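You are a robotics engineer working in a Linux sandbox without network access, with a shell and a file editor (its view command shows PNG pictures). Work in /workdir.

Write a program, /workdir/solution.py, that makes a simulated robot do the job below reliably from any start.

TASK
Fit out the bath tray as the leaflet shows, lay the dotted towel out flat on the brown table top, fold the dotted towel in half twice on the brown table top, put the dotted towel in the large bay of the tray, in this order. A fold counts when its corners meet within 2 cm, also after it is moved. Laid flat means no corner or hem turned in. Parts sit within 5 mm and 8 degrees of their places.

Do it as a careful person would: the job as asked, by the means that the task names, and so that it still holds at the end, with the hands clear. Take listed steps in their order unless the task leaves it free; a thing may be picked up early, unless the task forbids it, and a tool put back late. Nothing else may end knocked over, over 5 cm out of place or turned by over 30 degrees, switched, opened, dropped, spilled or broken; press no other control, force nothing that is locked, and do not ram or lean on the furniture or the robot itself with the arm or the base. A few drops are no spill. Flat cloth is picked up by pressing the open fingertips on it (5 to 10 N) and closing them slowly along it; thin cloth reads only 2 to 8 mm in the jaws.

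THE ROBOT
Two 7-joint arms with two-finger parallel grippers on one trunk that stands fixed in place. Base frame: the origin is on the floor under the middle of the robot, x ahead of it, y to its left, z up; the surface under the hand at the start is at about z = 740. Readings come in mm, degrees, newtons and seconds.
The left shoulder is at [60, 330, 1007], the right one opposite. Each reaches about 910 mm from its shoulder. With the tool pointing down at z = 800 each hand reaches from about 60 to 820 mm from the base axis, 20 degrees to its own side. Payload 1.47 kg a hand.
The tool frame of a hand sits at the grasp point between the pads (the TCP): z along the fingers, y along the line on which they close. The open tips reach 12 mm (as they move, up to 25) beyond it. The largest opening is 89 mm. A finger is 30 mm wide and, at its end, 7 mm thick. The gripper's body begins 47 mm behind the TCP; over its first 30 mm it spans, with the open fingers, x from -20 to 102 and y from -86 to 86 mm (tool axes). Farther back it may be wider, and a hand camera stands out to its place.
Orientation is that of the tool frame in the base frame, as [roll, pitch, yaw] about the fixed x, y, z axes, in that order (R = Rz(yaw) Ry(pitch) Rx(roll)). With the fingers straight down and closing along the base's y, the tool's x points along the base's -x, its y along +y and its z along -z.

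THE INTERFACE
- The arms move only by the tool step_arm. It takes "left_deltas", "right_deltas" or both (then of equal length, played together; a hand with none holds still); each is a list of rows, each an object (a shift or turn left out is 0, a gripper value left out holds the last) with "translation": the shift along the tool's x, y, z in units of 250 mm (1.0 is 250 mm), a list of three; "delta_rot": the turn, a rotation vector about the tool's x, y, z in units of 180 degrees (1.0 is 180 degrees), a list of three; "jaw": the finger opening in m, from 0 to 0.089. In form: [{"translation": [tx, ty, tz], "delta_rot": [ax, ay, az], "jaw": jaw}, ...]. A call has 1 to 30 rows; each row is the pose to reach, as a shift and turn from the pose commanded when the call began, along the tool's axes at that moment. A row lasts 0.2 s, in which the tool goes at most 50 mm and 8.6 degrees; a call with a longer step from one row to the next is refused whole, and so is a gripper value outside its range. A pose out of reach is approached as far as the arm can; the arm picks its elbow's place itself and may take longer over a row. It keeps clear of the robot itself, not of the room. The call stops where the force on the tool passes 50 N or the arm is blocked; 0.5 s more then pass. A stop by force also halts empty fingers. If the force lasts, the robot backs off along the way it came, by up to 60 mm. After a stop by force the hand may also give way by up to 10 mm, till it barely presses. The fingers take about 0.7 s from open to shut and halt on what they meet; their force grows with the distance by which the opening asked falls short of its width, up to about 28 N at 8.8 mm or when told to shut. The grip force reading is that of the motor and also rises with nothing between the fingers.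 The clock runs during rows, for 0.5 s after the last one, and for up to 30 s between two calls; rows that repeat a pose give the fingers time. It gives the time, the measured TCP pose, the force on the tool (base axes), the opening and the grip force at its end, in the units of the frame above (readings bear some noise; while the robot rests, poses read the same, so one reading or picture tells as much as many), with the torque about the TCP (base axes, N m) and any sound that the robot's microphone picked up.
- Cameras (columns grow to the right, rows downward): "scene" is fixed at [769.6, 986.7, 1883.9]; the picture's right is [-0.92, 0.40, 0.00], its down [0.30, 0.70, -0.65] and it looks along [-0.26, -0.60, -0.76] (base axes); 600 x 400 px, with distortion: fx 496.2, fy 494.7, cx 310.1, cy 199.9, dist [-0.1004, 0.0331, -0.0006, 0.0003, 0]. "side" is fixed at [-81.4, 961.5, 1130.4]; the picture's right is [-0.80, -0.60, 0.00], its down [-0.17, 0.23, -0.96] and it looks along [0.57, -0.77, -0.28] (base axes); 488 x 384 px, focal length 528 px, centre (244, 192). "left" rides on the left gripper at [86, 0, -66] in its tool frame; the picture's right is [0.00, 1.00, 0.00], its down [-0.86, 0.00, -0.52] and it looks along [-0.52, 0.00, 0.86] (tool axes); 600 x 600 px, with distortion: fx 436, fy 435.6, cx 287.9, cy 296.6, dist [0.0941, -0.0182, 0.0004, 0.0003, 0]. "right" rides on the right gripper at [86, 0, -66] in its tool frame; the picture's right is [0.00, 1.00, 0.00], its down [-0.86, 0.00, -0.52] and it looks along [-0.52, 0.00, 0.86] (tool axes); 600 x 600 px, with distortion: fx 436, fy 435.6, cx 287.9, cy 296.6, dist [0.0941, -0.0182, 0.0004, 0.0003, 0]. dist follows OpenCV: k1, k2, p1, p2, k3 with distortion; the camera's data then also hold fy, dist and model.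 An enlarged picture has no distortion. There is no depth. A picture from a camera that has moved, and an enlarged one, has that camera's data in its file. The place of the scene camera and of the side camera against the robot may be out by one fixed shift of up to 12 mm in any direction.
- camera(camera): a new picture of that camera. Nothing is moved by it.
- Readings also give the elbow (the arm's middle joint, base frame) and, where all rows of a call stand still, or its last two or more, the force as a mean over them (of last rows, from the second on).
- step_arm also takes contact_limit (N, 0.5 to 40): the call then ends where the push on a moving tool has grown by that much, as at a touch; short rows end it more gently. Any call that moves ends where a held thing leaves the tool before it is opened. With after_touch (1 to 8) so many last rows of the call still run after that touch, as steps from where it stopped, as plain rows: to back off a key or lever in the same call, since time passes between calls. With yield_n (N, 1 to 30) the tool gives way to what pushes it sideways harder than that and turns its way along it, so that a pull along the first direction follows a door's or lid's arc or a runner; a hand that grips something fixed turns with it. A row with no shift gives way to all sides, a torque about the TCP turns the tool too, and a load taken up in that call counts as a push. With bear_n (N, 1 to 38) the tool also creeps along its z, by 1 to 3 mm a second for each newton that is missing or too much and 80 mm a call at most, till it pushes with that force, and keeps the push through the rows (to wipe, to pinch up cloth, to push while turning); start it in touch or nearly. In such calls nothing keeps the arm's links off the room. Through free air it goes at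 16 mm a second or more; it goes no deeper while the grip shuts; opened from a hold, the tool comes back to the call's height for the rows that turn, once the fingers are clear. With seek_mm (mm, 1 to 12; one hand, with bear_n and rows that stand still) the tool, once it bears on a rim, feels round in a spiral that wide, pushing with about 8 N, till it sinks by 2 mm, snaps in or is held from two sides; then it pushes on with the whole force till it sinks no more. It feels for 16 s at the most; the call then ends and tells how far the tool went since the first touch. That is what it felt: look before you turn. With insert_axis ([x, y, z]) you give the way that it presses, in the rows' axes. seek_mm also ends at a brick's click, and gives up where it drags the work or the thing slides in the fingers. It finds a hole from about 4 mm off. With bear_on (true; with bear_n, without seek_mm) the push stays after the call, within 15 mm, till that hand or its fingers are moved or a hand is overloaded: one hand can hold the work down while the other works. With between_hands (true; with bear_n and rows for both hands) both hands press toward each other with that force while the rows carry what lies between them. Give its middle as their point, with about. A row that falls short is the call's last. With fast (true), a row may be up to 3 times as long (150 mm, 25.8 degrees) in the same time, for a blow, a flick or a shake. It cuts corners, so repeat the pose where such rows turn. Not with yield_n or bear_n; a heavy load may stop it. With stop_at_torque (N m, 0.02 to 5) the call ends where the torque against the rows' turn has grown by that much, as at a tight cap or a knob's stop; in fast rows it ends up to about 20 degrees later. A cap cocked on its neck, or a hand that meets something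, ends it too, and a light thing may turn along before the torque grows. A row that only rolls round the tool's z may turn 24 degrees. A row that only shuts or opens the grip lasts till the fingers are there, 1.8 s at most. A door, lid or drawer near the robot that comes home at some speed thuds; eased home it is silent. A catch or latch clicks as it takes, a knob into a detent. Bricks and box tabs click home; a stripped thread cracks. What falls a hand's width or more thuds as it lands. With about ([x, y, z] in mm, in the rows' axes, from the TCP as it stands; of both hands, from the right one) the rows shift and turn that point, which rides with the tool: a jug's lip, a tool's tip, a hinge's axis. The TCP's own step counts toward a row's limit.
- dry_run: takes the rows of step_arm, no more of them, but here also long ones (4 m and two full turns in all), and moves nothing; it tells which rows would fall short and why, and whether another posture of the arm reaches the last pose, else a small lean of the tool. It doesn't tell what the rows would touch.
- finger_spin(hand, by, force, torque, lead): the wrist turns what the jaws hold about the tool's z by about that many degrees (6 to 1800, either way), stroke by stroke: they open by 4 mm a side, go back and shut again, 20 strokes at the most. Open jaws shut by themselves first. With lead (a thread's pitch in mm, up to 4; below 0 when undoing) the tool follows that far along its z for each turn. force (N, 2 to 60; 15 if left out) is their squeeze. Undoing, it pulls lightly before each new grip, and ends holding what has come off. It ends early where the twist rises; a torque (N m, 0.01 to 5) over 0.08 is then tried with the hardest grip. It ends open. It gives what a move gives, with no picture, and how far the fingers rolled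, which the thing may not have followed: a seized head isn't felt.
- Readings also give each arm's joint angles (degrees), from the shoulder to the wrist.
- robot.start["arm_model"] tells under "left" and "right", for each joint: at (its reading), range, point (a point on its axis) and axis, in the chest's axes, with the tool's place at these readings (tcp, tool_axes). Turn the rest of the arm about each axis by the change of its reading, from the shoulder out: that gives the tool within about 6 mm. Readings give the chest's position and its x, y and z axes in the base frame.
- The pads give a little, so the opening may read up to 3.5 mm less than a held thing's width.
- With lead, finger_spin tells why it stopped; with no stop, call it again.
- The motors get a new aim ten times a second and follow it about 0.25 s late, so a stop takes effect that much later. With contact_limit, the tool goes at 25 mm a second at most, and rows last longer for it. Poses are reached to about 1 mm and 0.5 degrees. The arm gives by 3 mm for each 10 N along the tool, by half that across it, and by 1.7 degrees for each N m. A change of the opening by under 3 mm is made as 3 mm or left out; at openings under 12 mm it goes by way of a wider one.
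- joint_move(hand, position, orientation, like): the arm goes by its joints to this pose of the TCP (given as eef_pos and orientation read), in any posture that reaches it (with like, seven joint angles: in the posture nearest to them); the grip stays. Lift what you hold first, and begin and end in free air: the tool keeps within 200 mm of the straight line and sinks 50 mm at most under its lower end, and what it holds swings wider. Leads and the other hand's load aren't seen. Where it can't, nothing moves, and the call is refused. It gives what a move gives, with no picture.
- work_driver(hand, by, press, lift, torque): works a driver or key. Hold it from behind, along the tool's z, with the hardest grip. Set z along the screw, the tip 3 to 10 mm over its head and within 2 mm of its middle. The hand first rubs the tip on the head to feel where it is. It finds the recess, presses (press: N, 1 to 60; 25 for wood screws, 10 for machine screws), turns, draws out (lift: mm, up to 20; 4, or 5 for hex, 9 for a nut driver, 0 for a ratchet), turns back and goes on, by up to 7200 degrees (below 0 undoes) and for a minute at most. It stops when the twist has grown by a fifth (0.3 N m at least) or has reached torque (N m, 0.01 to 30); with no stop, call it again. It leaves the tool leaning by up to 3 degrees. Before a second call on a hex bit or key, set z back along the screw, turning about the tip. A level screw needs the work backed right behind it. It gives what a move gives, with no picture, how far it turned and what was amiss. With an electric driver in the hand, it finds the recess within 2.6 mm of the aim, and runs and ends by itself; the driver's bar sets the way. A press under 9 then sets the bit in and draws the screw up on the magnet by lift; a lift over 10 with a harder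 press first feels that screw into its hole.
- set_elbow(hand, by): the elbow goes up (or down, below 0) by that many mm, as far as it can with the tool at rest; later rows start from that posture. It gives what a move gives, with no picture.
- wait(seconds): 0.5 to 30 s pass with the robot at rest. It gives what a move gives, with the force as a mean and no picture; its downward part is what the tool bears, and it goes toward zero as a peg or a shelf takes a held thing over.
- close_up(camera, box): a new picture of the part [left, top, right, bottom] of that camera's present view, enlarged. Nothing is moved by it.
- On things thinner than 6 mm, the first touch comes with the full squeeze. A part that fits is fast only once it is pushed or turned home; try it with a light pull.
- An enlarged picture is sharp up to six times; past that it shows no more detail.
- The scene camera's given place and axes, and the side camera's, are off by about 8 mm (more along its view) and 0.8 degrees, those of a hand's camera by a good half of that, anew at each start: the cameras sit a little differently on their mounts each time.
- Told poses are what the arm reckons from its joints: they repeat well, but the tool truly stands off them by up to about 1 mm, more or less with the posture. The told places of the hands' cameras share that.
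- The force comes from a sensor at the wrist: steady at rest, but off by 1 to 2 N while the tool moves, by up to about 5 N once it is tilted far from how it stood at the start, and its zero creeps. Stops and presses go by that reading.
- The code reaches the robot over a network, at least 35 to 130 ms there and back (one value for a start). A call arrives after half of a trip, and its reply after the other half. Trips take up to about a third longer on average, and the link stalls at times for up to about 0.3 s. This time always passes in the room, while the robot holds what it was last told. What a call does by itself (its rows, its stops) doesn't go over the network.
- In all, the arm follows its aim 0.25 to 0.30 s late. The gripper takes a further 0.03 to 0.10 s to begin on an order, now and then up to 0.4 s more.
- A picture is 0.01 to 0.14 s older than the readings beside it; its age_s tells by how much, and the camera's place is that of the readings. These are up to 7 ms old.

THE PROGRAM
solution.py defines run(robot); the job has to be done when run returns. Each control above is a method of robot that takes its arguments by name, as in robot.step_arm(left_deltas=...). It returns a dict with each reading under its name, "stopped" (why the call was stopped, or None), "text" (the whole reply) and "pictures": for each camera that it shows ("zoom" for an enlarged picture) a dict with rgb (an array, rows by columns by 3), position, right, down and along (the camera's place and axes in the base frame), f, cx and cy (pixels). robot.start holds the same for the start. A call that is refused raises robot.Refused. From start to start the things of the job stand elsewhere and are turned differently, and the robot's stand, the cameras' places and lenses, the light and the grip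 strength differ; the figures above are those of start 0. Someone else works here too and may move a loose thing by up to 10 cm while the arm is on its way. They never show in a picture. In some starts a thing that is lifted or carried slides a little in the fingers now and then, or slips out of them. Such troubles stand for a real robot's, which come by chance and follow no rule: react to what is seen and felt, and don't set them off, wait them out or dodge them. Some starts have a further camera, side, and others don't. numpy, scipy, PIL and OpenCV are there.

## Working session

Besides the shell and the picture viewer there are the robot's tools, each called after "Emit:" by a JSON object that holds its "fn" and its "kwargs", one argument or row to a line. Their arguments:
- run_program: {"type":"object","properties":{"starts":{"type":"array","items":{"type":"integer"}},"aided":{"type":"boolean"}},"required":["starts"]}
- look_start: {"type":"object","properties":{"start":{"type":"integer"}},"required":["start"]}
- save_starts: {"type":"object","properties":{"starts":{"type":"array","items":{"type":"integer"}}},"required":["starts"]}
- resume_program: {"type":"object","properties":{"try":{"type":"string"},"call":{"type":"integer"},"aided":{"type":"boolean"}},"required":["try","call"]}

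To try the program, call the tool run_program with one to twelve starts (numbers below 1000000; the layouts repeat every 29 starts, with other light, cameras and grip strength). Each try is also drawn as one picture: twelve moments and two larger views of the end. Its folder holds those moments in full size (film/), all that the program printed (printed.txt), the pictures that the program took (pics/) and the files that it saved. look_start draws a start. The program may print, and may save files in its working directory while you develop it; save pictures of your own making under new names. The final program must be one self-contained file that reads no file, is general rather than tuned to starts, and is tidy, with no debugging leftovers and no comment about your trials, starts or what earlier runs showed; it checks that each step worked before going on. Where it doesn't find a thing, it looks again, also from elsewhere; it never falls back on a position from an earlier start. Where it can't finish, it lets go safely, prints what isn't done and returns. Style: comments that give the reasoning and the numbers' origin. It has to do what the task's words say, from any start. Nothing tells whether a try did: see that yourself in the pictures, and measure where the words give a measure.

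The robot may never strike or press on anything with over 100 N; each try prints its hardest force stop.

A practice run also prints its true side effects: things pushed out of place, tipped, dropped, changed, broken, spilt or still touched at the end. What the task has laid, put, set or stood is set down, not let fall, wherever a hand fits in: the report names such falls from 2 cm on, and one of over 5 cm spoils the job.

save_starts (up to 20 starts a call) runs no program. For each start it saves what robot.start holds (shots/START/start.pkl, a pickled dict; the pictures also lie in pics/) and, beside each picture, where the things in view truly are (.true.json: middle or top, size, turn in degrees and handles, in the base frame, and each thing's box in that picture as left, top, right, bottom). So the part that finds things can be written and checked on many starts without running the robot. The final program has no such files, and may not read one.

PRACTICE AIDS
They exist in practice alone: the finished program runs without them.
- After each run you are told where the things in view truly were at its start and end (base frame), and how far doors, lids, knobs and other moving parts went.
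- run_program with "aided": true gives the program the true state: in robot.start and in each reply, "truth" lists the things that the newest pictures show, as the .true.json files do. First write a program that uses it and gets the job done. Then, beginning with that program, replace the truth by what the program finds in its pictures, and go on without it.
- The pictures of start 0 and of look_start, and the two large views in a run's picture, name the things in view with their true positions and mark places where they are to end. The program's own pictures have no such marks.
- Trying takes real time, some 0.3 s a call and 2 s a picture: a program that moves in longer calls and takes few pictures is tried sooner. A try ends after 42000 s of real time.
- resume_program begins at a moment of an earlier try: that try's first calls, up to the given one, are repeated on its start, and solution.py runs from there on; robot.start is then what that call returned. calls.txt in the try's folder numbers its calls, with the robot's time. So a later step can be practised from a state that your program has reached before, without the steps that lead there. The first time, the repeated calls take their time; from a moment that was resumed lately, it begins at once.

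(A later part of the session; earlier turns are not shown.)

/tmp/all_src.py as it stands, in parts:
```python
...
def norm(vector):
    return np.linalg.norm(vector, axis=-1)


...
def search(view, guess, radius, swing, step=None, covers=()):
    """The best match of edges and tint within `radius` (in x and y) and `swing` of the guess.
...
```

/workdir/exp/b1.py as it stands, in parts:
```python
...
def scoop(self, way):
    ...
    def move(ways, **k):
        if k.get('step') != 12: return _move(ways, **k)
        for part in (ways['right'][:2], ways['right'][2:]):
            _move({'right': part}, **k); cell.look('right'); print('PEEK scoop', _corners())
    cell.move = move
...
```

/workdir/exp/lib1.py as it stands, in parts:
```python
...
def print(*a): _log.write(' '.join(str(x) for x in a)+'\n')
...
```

View /tmp/v/a.png

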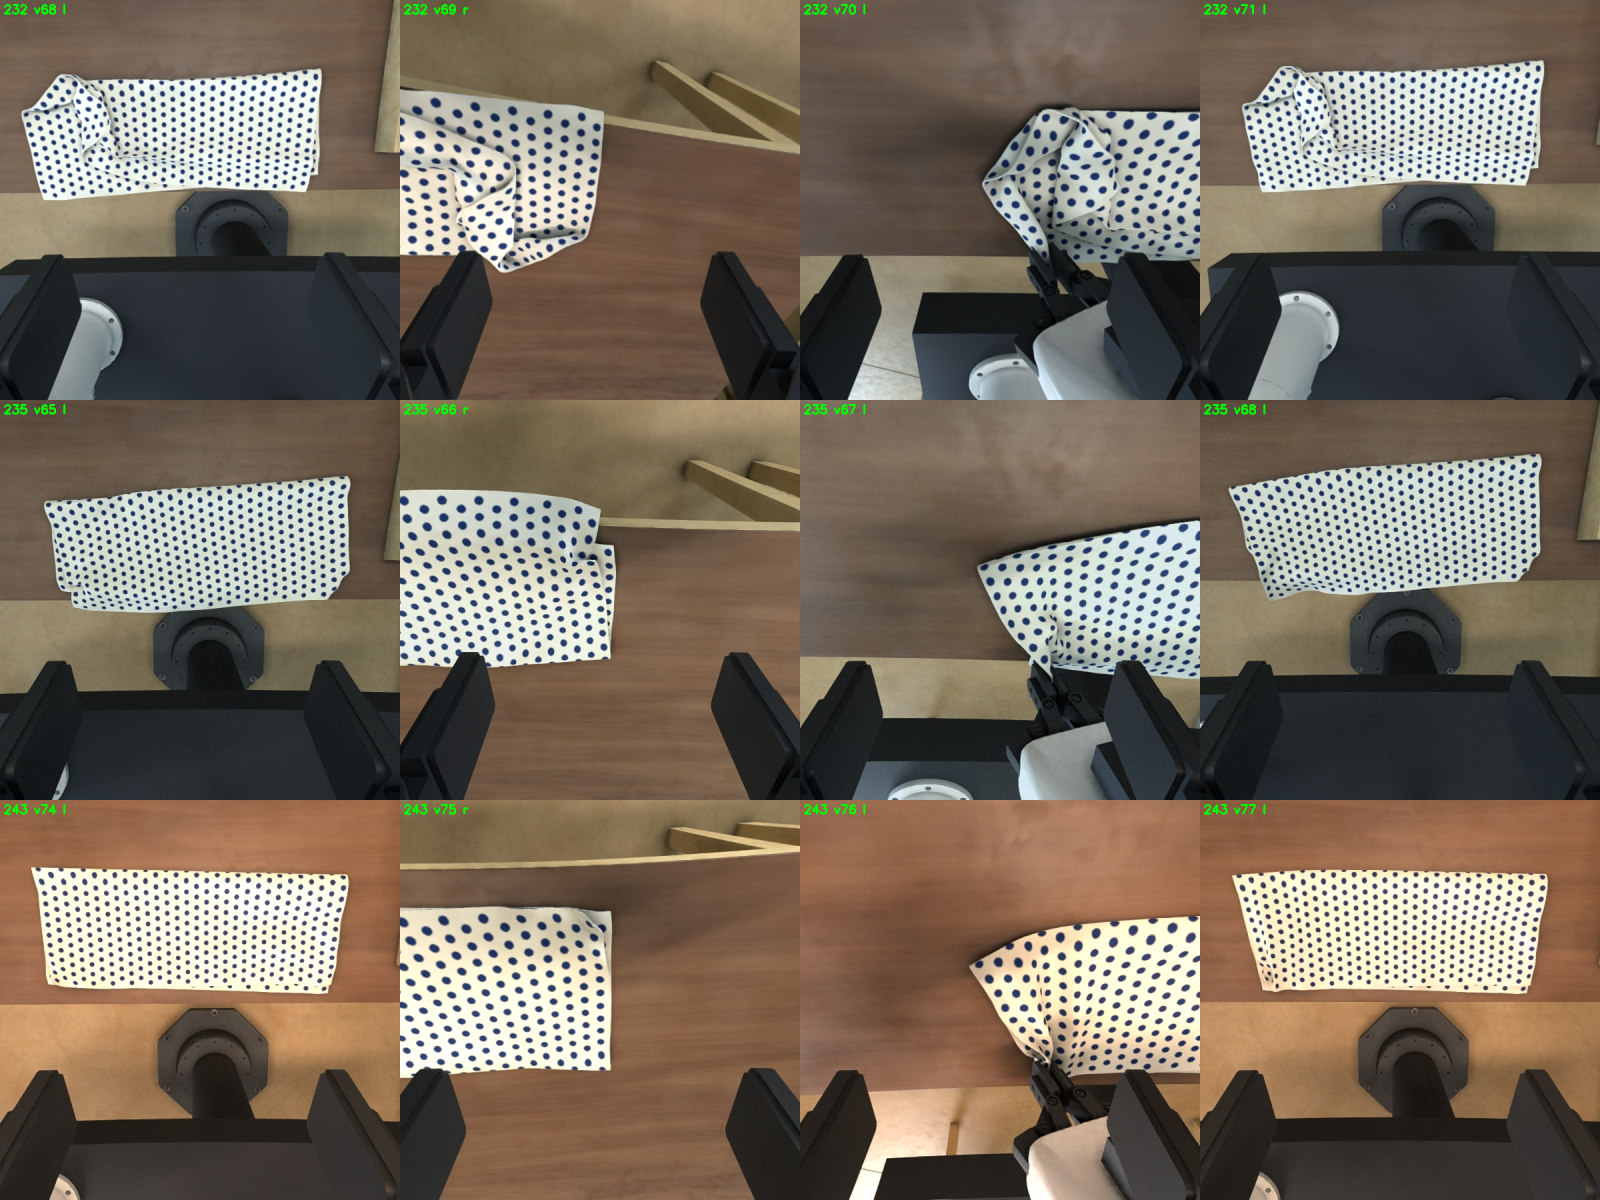

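```bash
cd /workdir && cat tools/fs.py; cat tools/dev.py | head -150
```

```text
#!/usr/bin/env python3
"""fs.py RUN : true corners through the last fold sequence"""
import sys,re
for r in sys.argv[1:]:
    L=open(f'/workdir/runs/{r}/log.txt').read().split('\n'); print('==',r)
    idx=[i for i,l in enumerate(L) if re.search(r'> fold( |$)',l)]
    if not idx: continue
    tops=[i for i in range(idx[-1]) if ' TOP ' in L[i]]
    v=''
    for l in L[tops[-1]:]:
        m=re.search(r'look \w+ view(\d+)',l)
        if m: v=m.group(1)
        m=re.search(r'^\[(\d+) .*?\] (PEEK \w+( \w+)?|TOP).*? (\[\[.*?\]\]) open \S+ top (\S+)',l)
        if m: print(m.group(1),'v'+v,m.group(2).replace('PEEK ',''),m.group(4).replace('],[',' | ').strip('[]'),'top',m.group(5))
        elif re.search(r'> (fold|stow|iron|unfold)|Trying',l): print('  ',l.split('] ',1)[1][:60])
        elif 'PINCHED' in l: print('     ',l.split('] ',1)[1][:60])

# ---- development logging (never part of the final file)
import os as _os, sys as _sys, time as _time, pickle as _pickle, traceback as _tb
START = int(_os.getcwd().split('start')[-1].split('_')[0]) if 'start' in _os.getcwd() else 0
_log = open('log.txt', 'w', buffering=1); _D = dict(n=0, truth=None, t0=_time.time(), t=0, views=0, cell=None)
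np.set_printoptions(precision=1, suppress=True, linewidth=250)
_NAMES = {'bottle stand': STAND, 'blue soap dish': DISH, 'yuzu soap': SOAP, 'small body wash bottle': GREEN, 'small conditioner bottle': PLAIN, 'small shampoo bottle': ORANGE, 'cypress bath tray': TRAY}
def _s(a):
    if isinstance(a, Thing): return f'<{a.shape.name} {_s(a.centre)} y{a.yaw:.1f} t{np.degrees(np.arccos(np.clip(a.axes[2,2],-1,1))):.1f} s{a.score:.2f}>'
    if isinstance(a, (Solid, Bottle)): return a.name
    if isinstance(a, Tip): return f'<{"pt" if a.hems is None else "C" + "-+"[int(np.linalg.det(a.hems) > 0)]} {a.place[0]:.0f},{a.place[1]:.0f} a{angle_of(a.inward):.0f} s{a.score:.2f} f{a.free:.1f}>'
    if isinstance(a, Pinch): return f'{a.hand}:[{_s(a.tip)},{a.facing:.0f}] {a.opening:.0f}'
    if isinstance(a, View): return f'view{a.number}'
    if isinstance(a, np.ndarray): return f'array{a.shape}' if a.size > 24 else _s(a.tolist())
    if isinstance(a, (list, tuple)): return '[' + ','.join(_s(x) for x in a) + ']'
    if isinstance(a, dict): return '{' + ','.join(f'{_s(k)}:{_s(v)}' for k, v in a.items()) + '}'
    if isinstance(a, (float, np.floating)): return f'{a:.1f}'
    return str(a)[:300] if not isinstance(a, str) else a
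def print(*a): _log.write(f'[{_D["n"]} {_D["t"]:.0f}s {_time.time()-_D["t0"]:.0f}r] ' + ' '.join(_s(x) for x in a) + '\n')
def true(name):
    for t in _D['truth'] or ():
        if t['name'] == name or _NAMES.get(t['name']) is name: return t
def _tr(shape):
    t = true(shape)
    return f"true{_s(t['centre'])} y{t['yaw']+90} t{t['tilt']}" if t else ''
def _wrap(owner, name, after=None, quiet=False):
    f = getattr(owner, name)
    def g(self, *a, **k):
        if not quiet: print('>', name, *a, *([k] if k else []))
        r = f(self, *a, **k)
        if after: after(self, r, *a, **k)
        return r
    setattr(owner, name, g)
def _called(self, r, control, **k):
    _D['n'] += 1; _D['t'] = r.get('time_s', _D['t']); _D['cell'] = self
    if r.get('truth'): _D['truth'] = r['truth']
    if _time.time() - _D['t0'] > globals().get('LIMIT', 1e9): raise RuntimeError('dev time limit')
    if control != 'camera':
        hs = [h for h in SIDE if h + '_deltas' in k or k.get('hand') == h]
        print('  .', control[:5], *[f"{h[0]}{len(k.get(h+'_deltas',[]))} {_s(self.pose(h))} F{_s(self.force(h))} w{self.opening(h)} g{self.readings[h+'_finger_force']:.0f} q{[round(v) for v in self.readings[h+'_joint angles']]}".replace(', ', ',') for h in hs])
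        for h in getattr(self, 'loads', ()):
            t = true(self.loads[h].shape)
            if t: print('  . load off', (np.array(t['centre']) - self.load_at(h, self.pose(h)).centre) @ self.axes(h), 'tilt', t['tilt'])
    if r.get('stopped'): print('  . stopped:', r['stopped'][:90])
    if 'seek_mm' in k: print('  seek:', r['text'][-260:].replace(chr(10), ' '))
def _looked(self, v, hand):
    v.number = _D['views']; _D['views'] += 1
    _os.makedirs('views', exist_ok=True)
    pic = dict(v.picture); pic['rgb'] = cv2.imencode('.png', pic['rgb'])[1]
    _pickle.dump(dict(pic=pic, hand=hand, pos=self.place(hand), rot=self.axes(hand), w=self.opening(hand), mount=v.camera.mount, tones=v.camera.table_tones, truth=_D['truth'], n=_D['n'],
                      things={k.name: (t.centre, t.axes) for k, t in self.things.items()}, loads={h: (t.shape.name, t.centre, t.axes) for h, t in self.loads.items()}), open(f'views/{v.number}.pkl', 'wb'))
    print('  look', hand, v)
def save_state(cell):
    _pickle.dump(dict(cams={h: (c.mount, c.table_tones) for h, c in cell.cameras.items()}, things={k.name: (t.centre, t.axes) for k, t in cell.things.items()}, leaflet=cell.leaflet, heap=cell.heap, edge=cell.table_edge), open('state.pkl', 'wb'))
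def load_state(cell, f):
    s = _pickle.load(open(f, 'rb')); by = {k.name: k for k in _NAMES.values()}
    for h, (m, t) in s['cams'].items(): cell.cameras[h].mount, cell.cameras[h].table_tones = m, t
    cell.things = {by[n]: Thing(by[n], *v) for n, v in s['things'].items()}; cell.leaflet, cell.heap, cell.table_edge = s['leaflet'], s['heap'], s['edge']
_wrap(Arms, 'call', _called, True); _wrap(Cell, 'look', _looked, True)
_wrap(Cell, 'recheck', lambda s, r, v, k: print('  recheck', r, s.things[k], _tr(k)), True)
_wrap(Cell, 'matches', lambda s, r, v, k, rests: print('  matches', k, r[:4], _tr(k)), True)
_wrap(Cell, 'examine', lambda s, r, k, p: print('  examined', k, s.things.get(k), _tr(k)))
_wrap(Cell, 'survey', lambda s, r: (save_state(s), print('surveyed', {h: c.mount for h, c in s.cameras.items()}, 'edge', s.table_edge, 'leaflet', s.leaflet[[0, 29], :2], *[f'\n      {_s(t)} {_tr(k)}' for k, t in s.things.items()])))
for _n in ('pick', 'set_down', 'insert', 'plan_tipping', 'recover'): _wrap(Fitter, _n)
_wrap(Fitter, 'lower', lambda s, r, *a: print('  lowered to', r), True)
_wrap(Fitter, 'fit_out', lambda s, r: (save_state(s.cell), print('FITTED')), True)
_wrap(Fitter, 'is_seated', lambda s, r, step: print('SEATED' if r else 'NOT SEATED', s.seat(*step), _tr(step[0])), True)
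_confirm = confirm
def confirm(view, guess, radius, covers=(), freedom=RESTING, least=0.6):
    t = _confirm(view, guess, radius, covers, freedom, least)
    if freedom is not RESTING or least in (0.1, 0.4): print('  confirm', view, t, 'shift', t.centre - guess.centre, _tr(t.shape))
    return t
def _tw():
    t = true('dotted towel'); return f"{_s(np.array(t['own_corners']).astype(int))} open {t['lies_open']} top {t.get('top_z')} " + str({k: v for k, v in t.items() if k not in ('name', 'centre', 'corners', 'own_corners', 'lies_open', 'top_z', 'box')} or '') if t else ''
_wrap(Folder, 'overview', lambda s, r, *a: print('TOP', r.plan.view, f'area {r.area / LONG / SHORT:.3f}', _tw(), 'frame', np.array([t.place for t in r.frame()]).round().astype(int), 'sides', r.sides().round().astype(int), 'blunt', [round(t.missing) for t in r.frame()], 'tips', r.tips()[:4]), True)
_wrap(Folder, 'close_on', lambda s, r, p: print('PINCHED', {p.hand: s.cell.opening(p.hand)}))
_wrap(Folder, 'stretch', lambda s, r: print('STRETCHED', r, {h: s.cell.opening(h) for h in s.holds}), True)
_wrap(Folder, 'find_room', lambda s, r: (save_state(s.cell), print('ROOM', r, r - [s.cell.table_edge + SHORT, s.cell.things[TRAY].centre[1] + 143])), True)
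for _n in ('take', 'let_go', 'recover', 'spread', 'smooth', 'iron', 'slide', 'draw_out', 'lay_open', 'fold', 'fold_again', 'unfold', 'stow', 'inspect'): _wrap(Folder, _n)
#HOOKS
_run = run
def run(robot):
    _D['truth'] = robot.start.get('truth')
    try: _run(robot)
    except Exception: print(_tb.format_exc()); _sys.stdout.write('EXC\n')
    print('END')
```

```bash
cd /workdir && cat > tools/gaps.py <<'E'
#!/usr/bin/env python3
"""gaps.py RUN.. : true corners at each stage, ordered NR, FR, NL, FL as they lay before fold 1, relative to NR"""
import sys,re,numpy as np,ast
for r in sys.argv[1:]:
    L=open(f'/workdir/runs/{r}/log.txt').read().split('\n'); print('==',r); order=None; last=None; v=''; step=''
    for l in L:
        m=re.search(r'look \w+ view(\d+)',l)
        if m: v=m.group(1)
        m=re.search(r'^\[(\d+) .*?\] (PEEK \w+( right| left)?|TOP).*? (\[\[.*?\]\])',l)
        if m:
            last=np.array(ast.literal_eval(m.group(4)))
            if order is not None and (m.group(2)=='TOP' or 'let' in m.group(2) or '-v' in sys.argv[0:1] or step=='stow' ):
                c=last[order]; d=c[1:,:2]-c[0,:2]; 
                if step=='fold': s=f'R {d[0]} L {c[3,:2]-c[2,:2]} z{c[:,2]-740}'
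                else: s=f'at {c[0,:2]} L2 {d[0]} L3 {d[2]} L4 {d[1]} z{c[:,2]-740} max {max(np.linalg.norm(a-b) for a in c for b in c):.0f}'
                print('  ',m.group(1),'v'+v,step,m.group(2).replace('PEEK ',''),s)
            continue
        m=re.search(r'\] > (fold|fold_again|stow|inspect|unfold|spread)( |$)',l)
        if m:
            n=m.group(1)
            if n=='fold' and 'method _wrap' in l or n=='fold':
                if l.count('] 46')==2:
                    near=np.argsort(last[:,0]); a,b=sorted(near[:2],key=lambda k:last[k,1]),sorted(near[2:],key=lambda k:last[k,1]); order=[a[0],b[0],a[1],b[1]]; step='fold'; print('  FOLD1 order',order,'z',last[order,2]-740)
                else: step='fold2'
            elif n in('unfold','spread'): order=None
            elif n=='inspect': step='inspect'
        if 'PEEK scoop' in l or 'SCOOPED' in l: pass
        if re.search(r'> slide',l) and step=='fold2': step='stow'
        if 'Trying' in l and order is not None: print('    !!',l.split('again: ')[1])
        if 'SCOOPED' in l: print('    ',l.split('] ')[1])
E
python3 tools/gaps.py $(ls runs | grep '^038_')
```

```text
== 038_start232
  FOLD1 order [np.int64(3), np.int64(2), np.int64(0), np.int64(1)] z [10  1  1  9]
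   327 v67 fold let right R [5 2] L [  6 -13] z[11 15  1 12]
   335 v68 fold TOP R [-26  14] L [ 111 -112] z[ 6  1  1 26]
    !! the towel has moved.
   359 v71 fold2 TOP at [314 -29] L2 [-26  14] L3 [ 77 291] L4 [-34 402] z[ 6  1  1 25] max 403
   394 v77 fold2 let right at [319 -28] L2 [-30  14] L3 [157 133] L4 [-21  33] z[ 7  1 25  4] max 222
   405 v78 fold2 TOP at [319 -29] L2 [-31  16] L3 [158 136] L4 [-30  -5] z[3 1 2 4] max 235
   415 v79 stow TOP at [289 -29] L2 [-21  16] L3 [158 133] L4 [-28  -8] z[  4 -19  -9   4] max 234
   423 v81 stow scoop at [289 -29] L2 [-21  16] L3 [158 133] L4 [-28  -8] z[  4 -19  -9   4] max 234
   425 v82 stow scoop at [288 -28] L2 [-30  19] L3 [159 133] L4 [-32  -4] z[ 6 16 10  4] max 235
     SCOOPED 3.2
   427 v83 stow held at [283 -27] L2 [-25  21] L3 [162 129] L4 [-28  -8] z[ 6 18 22  4] max 235
   430 v84 stow over at [ 392 -215] L2 [ 8 -9] L3 [  97 -201] L4 [-24 -35] z[30 66 62 38] max 223
   433 v85 stow let right at [ 388 -202] L2 [22 26] L3 [ 102 -213] L4 [-14  11] z[ 9 12 17 41] max 254
   436 v86 inspect TOP at [ 388 -202] L2 [22 26] L3 [ 102 -213] L4 [-14  11] z[ 9 12 17 41] max 254
== 038_start234
  FOLD1 order [np.int64(2), np.int64(3), np.int64(1), np.int64(0)] z [ 8 18  1  2]
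    !! there is no room to lay the towel.
   324 v65 fold TOP R [ 2 -2] L [10 -9] z[ 5 10  1  3]
    !! the right hand fell short.
   335 v66 fold2 TOP at [265 -91] L2 [ 2 -2] L3 [-19 402] L4 [-29 411] z[ 5 10  1  3] max 414
    !! the right hand fell short.
   346 v67 fold2 TOP at [265 -91] L2 [ 2 -2] L3 [-19 402] L4 [-29 411] z[ 5 10  1  3] max 414
    !! the right hand fell short.
== 038_start235
  FOLD1 order [np.int64(2), np.int64(3), np.int64(1), np.int64(0)] z [ 5 15  4 10]
   302 v64 fold let right R [-7  2] L [-12 -12] z[ 5  5  7 15]
   312 v65 fold TOP R [-9 -1] L [-28 -12] z[ 1  1  1 -8]
    !! the towel has moved.
   333 v68 fold2 TOP at [ 365 -144] L2 [-9 -2] L3 [-58 385] L4 [-18 384] z[ 1  1  1 -9] max 390
    !! the towel has moved.
   355 v71 fold2 TOP at [ 365 -143] L2 [-9 -3] L3 [-65 347] L4 [-24 357] z[ 1  1  1 22] max 360
  FOLD1 order [np.int64(3), np.int64(2), np.int64(0), np.int64(1)] z [ 6  1  1 17]
   560 v107 fold let right R [15  8] L [-18 -20] z[ 8 21  1 -4]
== 038_start236
  FOLD1 order [np.int64(1), np.int64(0), np.int64(2), np.int64(3)] z [9 4 1 6]
   331 v70 fold let right R [-31  18] L [ -5 -28] z[10  6  1  9]
   340 v71 fold TOP R [-27   8] L [-16 -19] z[ 7 -7  1 11]
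   373 v77 fold2 let right at [ 400 -105] L2 [-20   4] L3 [-18 -18] L4 [72 82] z[  5 -13   5   2] max 135
   384 v78 fold2 TOP at [ 396 -100] L2 [-13   7] L3 [-22 -15] L4 [75 79] z[  3 -20   5 -18] max 137
   394 v79 stow TOP at [ 386 -102] L2 [-12   7] L3 [-18 -14] L4 [71 80] z[  1 -23   5 -24] max 133
   400 v81 stow scoop at [ 386 -102] L2 [1 7] L3 [ -7 -13] L4 [71 80] z[  0 -22   5 -29] max 126
   402 v82 stow scoop at [389 -99] L2 [-9  5] L3 [-27  -9] L4 [68 77] z[14 10  5  0] max 128
     SCOOPED 6.5
   404 v83 stow held at [386 -99] L2 [-2  3] L3 [-25  -6] L4 [63 79] z[14 13  8  1] max 123
   407 v84 stow over at [ 509 -391] L2 [2 2] L3 [-12  23] L4 [ 75 -56] z[35 38 20 41] max 119
   410 v85 stow let right at [ 511 -361] L2 [ 1 15] L3 [-15  29] L4 [ 72 -86] z[13  7 16  7] max 144
   412 v86 inspect TOP at [ 511 -361] L2 [ 1 15] L3 [-15  29] L4 [ 72 -86] z[13  7 16  7] max 144
   420 v87 inspect TOP at [ 511 -361] L2 [ 1 14] L3 [-14  30] L4 [ 83 -85] z[13  7 11  7] max 150
   427 v88 inspect TOP at [ 515 -361] L2 [ 1 10] L3 [-15  31] L4 [ 87 -82] z[13  7 11  7] max 152
   435 v89 inspect TOP at [ 516 -361] L2 [0 9] L3 [-15  31] L4 [ 90 -79] z[13  7 12  7] max 152
== 038_start237
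  FOLD1 order [np.int64(3), np.int64(2), np.int64(0), np.int64(1)] z [ 9  1  1 12]
   320 v72 fold let right R [9 6] L [ 10 -18] z[10 24  1 16]
   329 v73 fold TOP R [-41  35] L [-23 -28] z[6 7 1 5]
    !! the hands cannot take the towel where it lies.
   337 v74 fold2 TOP at [374 -78] L2 [-41  35] L3 [-46 378] L4 [-23 406] z[6 7 1 5] max 407
   369 v80 fold2 let right at [376 -79] L2 [-43  36] L3 [-32  39] L4 [ 0 66] z[ 6  7 18 12] max 67
   380 v81 fold2 TOP at [377 -97] L2 [-45  33] L3 [-35  27] L4 [-20  44] z[ 7  6 19  6] max 56
   389 v82 stow TOP at [350 -97] L2 [-42  34] L3 [-36  28] L4 [-24  45] z[  6 -15  19  -3] max 58
   395 v84 stow scoop at [350 -97] L2 [-31  35] L3 [-36  28] L4 [-24  45] z[  6 -26  19  -3] max 57
   397 v85 stow scoop at [348 -95] L2 [-32  38] L3 [-21  31] L4 [-4 40] z[ 5 40 39 40] max 61
     SCOOPED 4.3
   399 v86 stow held at [343 -95] L2 [-36  34] L3 [-23  26] L4 [-10  34] z[ 7 22 28 28] max 52
   402 v87 stow over at [ 433 -360] L2 [23 -9] L3 [ 12 -21] L4 [ 28 -46] z[13 65 47 55] max 64
   405 v88 stow let right at [ 427 -362] L2 [30 35] L3 [20 20] L4 [27  8] z[13 11 28 13] max 46
   408 v89 inspect TOP at [ 427 -362] L2 [30 35] L3 [20 20] L4 [27  8] z[13 11 28 13] max 46
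== 038_start238
  FOLD1 order [np.int64(2), np.int64(3), np.int64(1), np.int64(0)] z [ 2  1 15  3]
   381 v71 fold let right R [ 7 13] L [-3 -1] z[ 1 16 15 17]
   391 v72 fold TOP R [-1  8] L [-4  1] z[ 1 17 10 13]
    !! the towel has moved.
   414 v75 fold2 TOP at [ 352 -154] L2 [-1  8] L3 [  8 387] L4 [ 12 381] z[ 1 17 12 15] max 387
    !! the towel has moved.
   437 v78 fold2 TOP at [ 352 -154] L2 [-1  8] L3 [  4 370] L4 [  3 371] z[ 1 17 13 18] max 371
== 038_start240
  FOLD1 order [np.int64(1), np.int64(0), np.int64(2), np.int64(3)] z [15  7  1 10]
   337 v72 fold let right R [-5 14] L [ 5 -8] z[13  7  1  6]
   346 v73 fold TOP R [-4 10] L [-2 -3] z[8 4 1 4]
   378 v79 fold2 let right at [ 419 -101] L2 [-2  6] L3 [  5 -20] L4 [-3 -3] z[ 4  4 39  8] max 36
   389 v80 fold2 TOP at [ 405 -115] L2 [-1  6] L3 [  5 -23] L4 [ -6 -25] z[ 2  3 14  9] max 33
   399 v81 stow TOP at [ 368 -111] L2 [0 4] L3 [  3 -26] L4 [ -7 -30] z[-22 -21 -19 -17] max 35
   408 v82 stow TOP at [ 368 -110] L2 [0 4] L3 [ -1 -26] L4 [ -9 -29] z[-32 -31 -30 -26] max 34
   417 v83 stow TOP at [ 375 -107] L2 [-2  1] L3 [ -7 -29] L4 [-16 -31] z[-42 -41 -40 -34] max 35
== 038_start242
  FOLD1 order [np.int64(0), np.int64(1), np.int64(3), np.int64(2)] z [ 6  1 11  4]
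   304 v66 fold let right R [12  6] L [-29 -19] z[ 4 11  6 -7]
   313 v67 fold TOP R [ 3 -1] L [-31 -18] z[ 2  3  6 -5]
    !! the right hand fell short.
   324 v68 fold2 TOP at [ 251 -154] L2 [ 3 -1] L3 [-22 395] L4 [  9 413] z[ 2  3  6 -5] max 414
    !! the right hand fell short.
   335 v69 fold2 TOP at [ 251 -154] L2 [ 3 -1] L3 [-22 395] L4 [  9 413] z[ 2  3  6 -5] max 414
    !! the right hand fell short.
== 038_start243
  FOLD1 order [np.int64(1), np.int64(0), np.int64(2), np.int64(3)] z [10  3  1  5]
   354 v73 fold let right R [16 10] L [ 12 -24] z[10 24  1 13]
   364 v74 fold TOP R [11 -6] L [  4 -15] z[ 9  3  1 18]
    !! the towel has moved.
   387 v77 fold2 TOP at [ 406 -108] L2 [10 -7] L3 [ 27 368] L4 [  3 382] z[ 9  3  5 29] max 389
    !! the towel has moved.
   410 v80 fold2 TOP at [ 405 -109] L2 [11 -6] L3 [ 23 373] L4 [  1 376] z[ 9  3  1 27] max 382
    !! the towel has moved.
== 038_start245
  FOLD1 order [np.int64(1), np.int64(0), np.int64(2), np.int64(3)] z [1 1 1 8]
   373 v80 fold let right R [-6 25] L [  8 -12] z[ 1 12  1 11]
   384 v81 fold TOP R [-7 18] L [ 4 -6] z[1 8 1 3]
   420 v87 fold2 let right at [ 422 -207] L2 [-6 13] L3 [0 9] L4 [-2 37] z[ 1  4 20 17] max 42
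   431 v88 fold2 TOP at [ 422 -206] L2 [-7 12] L3 [ -3 -12] L4 [-11 -10] z[ 1  6 22  3] max 27
   441 v89 stow TOP at [ 370 -205] L2 [-8 13] L3 [ -6 -13] L4 [-18 -13] z[-12 -10  -1 -11] max 29
   447 v91 stow scoop at [ 372 -205] L2 [-9 13] L3 [ -7 -12] L4 [-19 -13] z[-15 -12  -6 -15] max 28
   449 v92 stow scoop at [ 368 -201] L2 [0 9] L3 [ -5 -13] L4 [ -8 -14] z[17 29 37 17] max 26
     SCOOPED 4.3
   451 v93 stow held at [ 365 -200] L2 [1 7] L3 [ -6 -14] L4 [ -7 -14] z[16 28 38 16] max 27
   454 v94 stow over at [ 500 -428] L2 [ 4 -9] L3 [-18  -6] L4 [-12 -24] z[55 61 74 61] max 33
   457 v95 stow let right at [ 501 -395] L2 [4 1] L3 [-19  -2] L4 [-19   4] z[ 7 11 25  9] max 27
   459 v96 inspect TOP at [ 501 -395] L2 [4 1] L3 [-19  -2] L4 [-19   4] z[ 7 11 25  9] max 27
== 038_start246
== 038_start248
```

```bash
cd /workdir && mkdir -p old/src_038 && cp src/*.py old/src_038/ && cat src/a_rig.py
```

```text
"""Fit out the bath tray, lay the dotted towel flat, fold it twice and stow it in the tray.

Everything is found with the two hand cameras: the fixed cameras stand anywhere in the room
and are often hidden by the arms. Lengths are in mm, angles in degrees, forces in N, and
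places are in the base frame unless a comment says otherwise.
"""
import contextlib
import itertools

import cv2
import numpy as np
from scipy.optimize import least_squares
from scipy.spatial import cKDTree
from scipy.spatial.transform import Rotation

TABLE = 740.0                       # height of the table top, from the robot's description
SIDE = {'left': 1, 'right': -1}     # sign of y on each arm's own side
OTHER = {'left': 'right', 'right': 'left'}
UP = np.array([0.0, 0.0, 1.0])
OPEN = 89.0                         # the largest finger opening


class Trouble(Exception):
    """A step did not work; the caller looks again and tries anew."""


# A picture that shows nothing of use can also upset the arithmetic of a fit.
TROUBLES = (Trouble, ValueError, cv2.error)


# ---------------------------------------------------------------------------------------------
# Geometry
# ---------------------------------------------------------------------------------------------

def norm(vector):
    return np.linalg.norm(vector, axis=-1)


def unit(vector):
    vector = np.asarray(vector, float)
    return vector / (norm(vector)[..., None] + 1e-12)


def angle_of(vector):
    return np.degrees(np.arctan2(vector[1], vector[0]))


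def toward(angle):
    """The level unit vector(s) at this angle from the base's x."""
    return np.stack([np.cos(np.radians(angle)), np.sin(np.radians(angle))], -1)


def wrap(angle, period=360):
    return (angle + period / 2) % period - period / 2


def turn(vector):
    """Rotation matrix for a rotation vector in degrees."""
    return cv2.Rodrigues(np.radians(np.asarray(vector, float)))[0]


def at_height(xy, z):
    """Level point(s), or the x and y of 3-D ones, put at height z."""
    xy = np.asarray(xy, float)[..., :2]
    return np.concatenate([xy, np.broadcast_to(z, xy.shape[:-1])[..., None]], -1)


def grid(*axes):
    return np.stack(np.meshgrid(*axes, indexing='ij'), -1).reshape(-1, len(axes)).astype(float)


# ---------------------------------------------------------------------------------------------
# The arms
#
# A pose is [x, y, z, heading, lean x, lean y]. The heading is the direction of the tool's -x
# (the way the hand camera looks) with the fingers down; the lean then tips the fingers toward
# the base's x and y. Headings are not wrapped: they follow the last joint through its range.
# ---------------------------------------------------------------------------------------------

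def tool_axes(pose):
    return turn([pose[5], -pose[4], 0]) @ turn(UP * pose[3]) @ np.diag([-1.0, 1.0, -1.0])


def pose_from(place, axes, near):
    """The pose with these tool axes whose heading is within half a turn of `near`."""
    lean = unit(axes[:2, 2]) * np.degrees(np.arccos(np.clip(-axes[2, 2], -1, 1)))
    heading = angle_of(-turn([-lean[1], lean[0], 0]) @ axes[:, 0])
    return np.array([*place, near + wrap(heading - near), *lean])


def shifted(pose, shift):
    return np.array([*(np.asarray(pose[:3]) + shift), *pose[3:]])


def lifted_to(pose, z):
    return np.array([pose[0], pose[1], z, *pose[3:]])


def tip_length(opening):
    """How far the tips reach past the TCP: they swing on 55 mm links, from 12 (open) to 25."""
    return np.sqrt(55 ** 2 - (opening / 2 - 9) ** 2) - 30


def shoulder(hand):
    return np.array([60.0, SIDE[hand] * 330.0, 1007.0])


def wrist_roll(hand, pose):
    """About the last joint's angle; it is 0 with the camera on the side away from the shoulder."""
    return SIDE[hand] * (pose[3] - angle_of(pose[:3] - shoulder(hand))) - 180


def in_range(hand, pose):
    """The same pose, with the heading that lies within the last joint's one turn."""
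    pose = np.array(pose, float)
    roll = wrist_roll(hand, pose)
    pose[3] += SIDE[hand] * (wrap(roll) - roll)
    return pose


def spare_reach(hand, pose):
    """How much farther the arm could stretch.

    From arm_model: the wrist's centre lies 247 behind the TCP and 76 to the shoulder's side of
    the tool's axis, and upper arm and forearm are 649 long together.
    """
    along = tool_axes(pose)[:, 2]
    back = shoulder(hand) - (pose[:3] - 247 * along)
    return 649 - norm(back - 76 * unit(back - along * (back @ along)))


def reachable(hand, pose):
    """Neither stretched out nor folded up, and 10 degrees short of the last joint's stops."""
    return 5 < spare_reach(hand, pose) < 505 and abs(wrist_roll(hand, pose)) < 165


class Arms:
    """Moves the hands through poses and keeps the latest readings."""

    def __init__(self, robot):
        self.robot = robot
        self.readings = robot.start

    def call(self, control, **arguments):
        try:
            reply = getattr(self.robot, control)(**arguments)
        except self.robot.Refused as refusal:
            raise Trouble(f'{control} was refused: {refusal}') from refusal
        if 'left_eef_pos' in reply:
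            self.readings = reply
        return reply

    def place(self, hand):
        return np.array(self.readings[hand + '_eef_pos'])

    def axes(self, hand):
        angles = self.readings[hand + '_orientation']
        return Rotation.from_euler('xyz', angles, degrees=True).as_matrix()

    def opening(self, hand):
        return self.readings[hand + '_gripper_width']

    def force(self, hand):
        return np.array(self.readings[hand + '_contact_force'])

    def pose(self, hand):
        roll = self.readings[hand + '_joint angles'][6]
        near = angle_of(self.place(hand) - shoulder(hand)) + SIDE[hand] * (180 + roll)
        return pose_from(self.place(hand), self.axes(hand), near)

    def row(self, hand, pose, opening):
        axes = self.axes(hand)
        spin = Rotation.from_matrix(axes.T @ tool_axes(pose)).as_rotvec() / np.pi
        row = {'translation': ((pose[:3] - self.place(hand)) @ axes / 250).tolist(),
               'delta_rot': spin.tolist()}
        if opening is not None:
            row['jaw'] = float(opening) / 1000
        return row

    def play(self, paths, openings, **options):
        """Run one pose a row, 30 rows a call; gives the reason if the robot stopped early."""
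        for first in range(0, len(openings), 30):
            part = slice(first, first + 30)
            rows = {hand + '_deltas': [self.row(hand, *aim)
                                       for aim in zip(path[part], openings[part])]
                    for hand, path in paths.items()}
            stopped = self.call('step_arm', **rows, **options)['stopped']
            if stopped:
                return stopped
        return None

    def glide(self, ways, step=45.0, opening=None, **options):
        """Move each hand in straight lines through its poses, the hands keeping in step.

        A row may go 50 mm and 8.6 degrees; the rest is room for the gap between the measured
        and the commanded pose.
        """
        ways = {hand: np.vstack([self.pose(hand), way]) for hand, way in ways.items()}
        legs = np.diff(list(ways.values()), axis=1)
        counts = np.maximum(norm(legs[..., :3]) / step,
                            (abs(legs[..., 3]) + norm(legs[..., 4:])) / 7.7).max(0)
        marks = np.concatenate([[0], np.cumsum(np.floor(counts) + 1)])
        ticks = np.arange(1, marks[-1] + 1)
        paths = {hand: np.stack([np.interp(ticks, marks, column) for column in way.T], 1)
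                 for hand, way in ways.items()}
        return self.play(paths, [opening] * len(ticks), **options)

    def move(self, ways, **options):
        """Glide, and insist on arriving."""
        stopped = self.glide(ways, **options)
        if stopped:
            raise Trouble(f'the move was stopped: {stopped}')
        for hand, way in ways.items():
            if norm(np.atleast_2d(way)[-1, :3] - self.place(hand)) > 12:
                raise Trouble(f'the {hand} hand fell short')

    def by_joints(self, hand, pose):
        """Go to a pose, or stay at it, with the elbow upright over the shoulder."""
        angles = Rotation.from_matrix(tool_axes(pose)).as_euler('xyz', degrees=True)
        bearing = -SIDE[hand] * angle_of(pose[:3] - shoulder(hand))
        self.call('joint_move', hand=hand, position=pose[:3].tolist(), orientation=angles.tolist(),
                  like=[float(bearing), -20, 0, 110, 0, 70, float(wrist_roll(hand, pose))])

    def mind_elbow(self, hand):
        """As the hand turns, its elbow drifts sideways and down, toward whatever stands there."""
        aside = toward(angle_of(self.place(hand) - shoulder(hand)) + 90)
        if abs((self.readings[hand + '_elbow'] - shoulder(hand))[:2] @ aside) > 120:
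            with contextlib.suppress(Trouble):
                self.call('set_elbow', hand=hand, by=300)

    def grip(self, opening, *hands):
        self.call('step_arm', **{hand + '_deltas': [{'jaw': opening / 1000}] for hand in hands})
```

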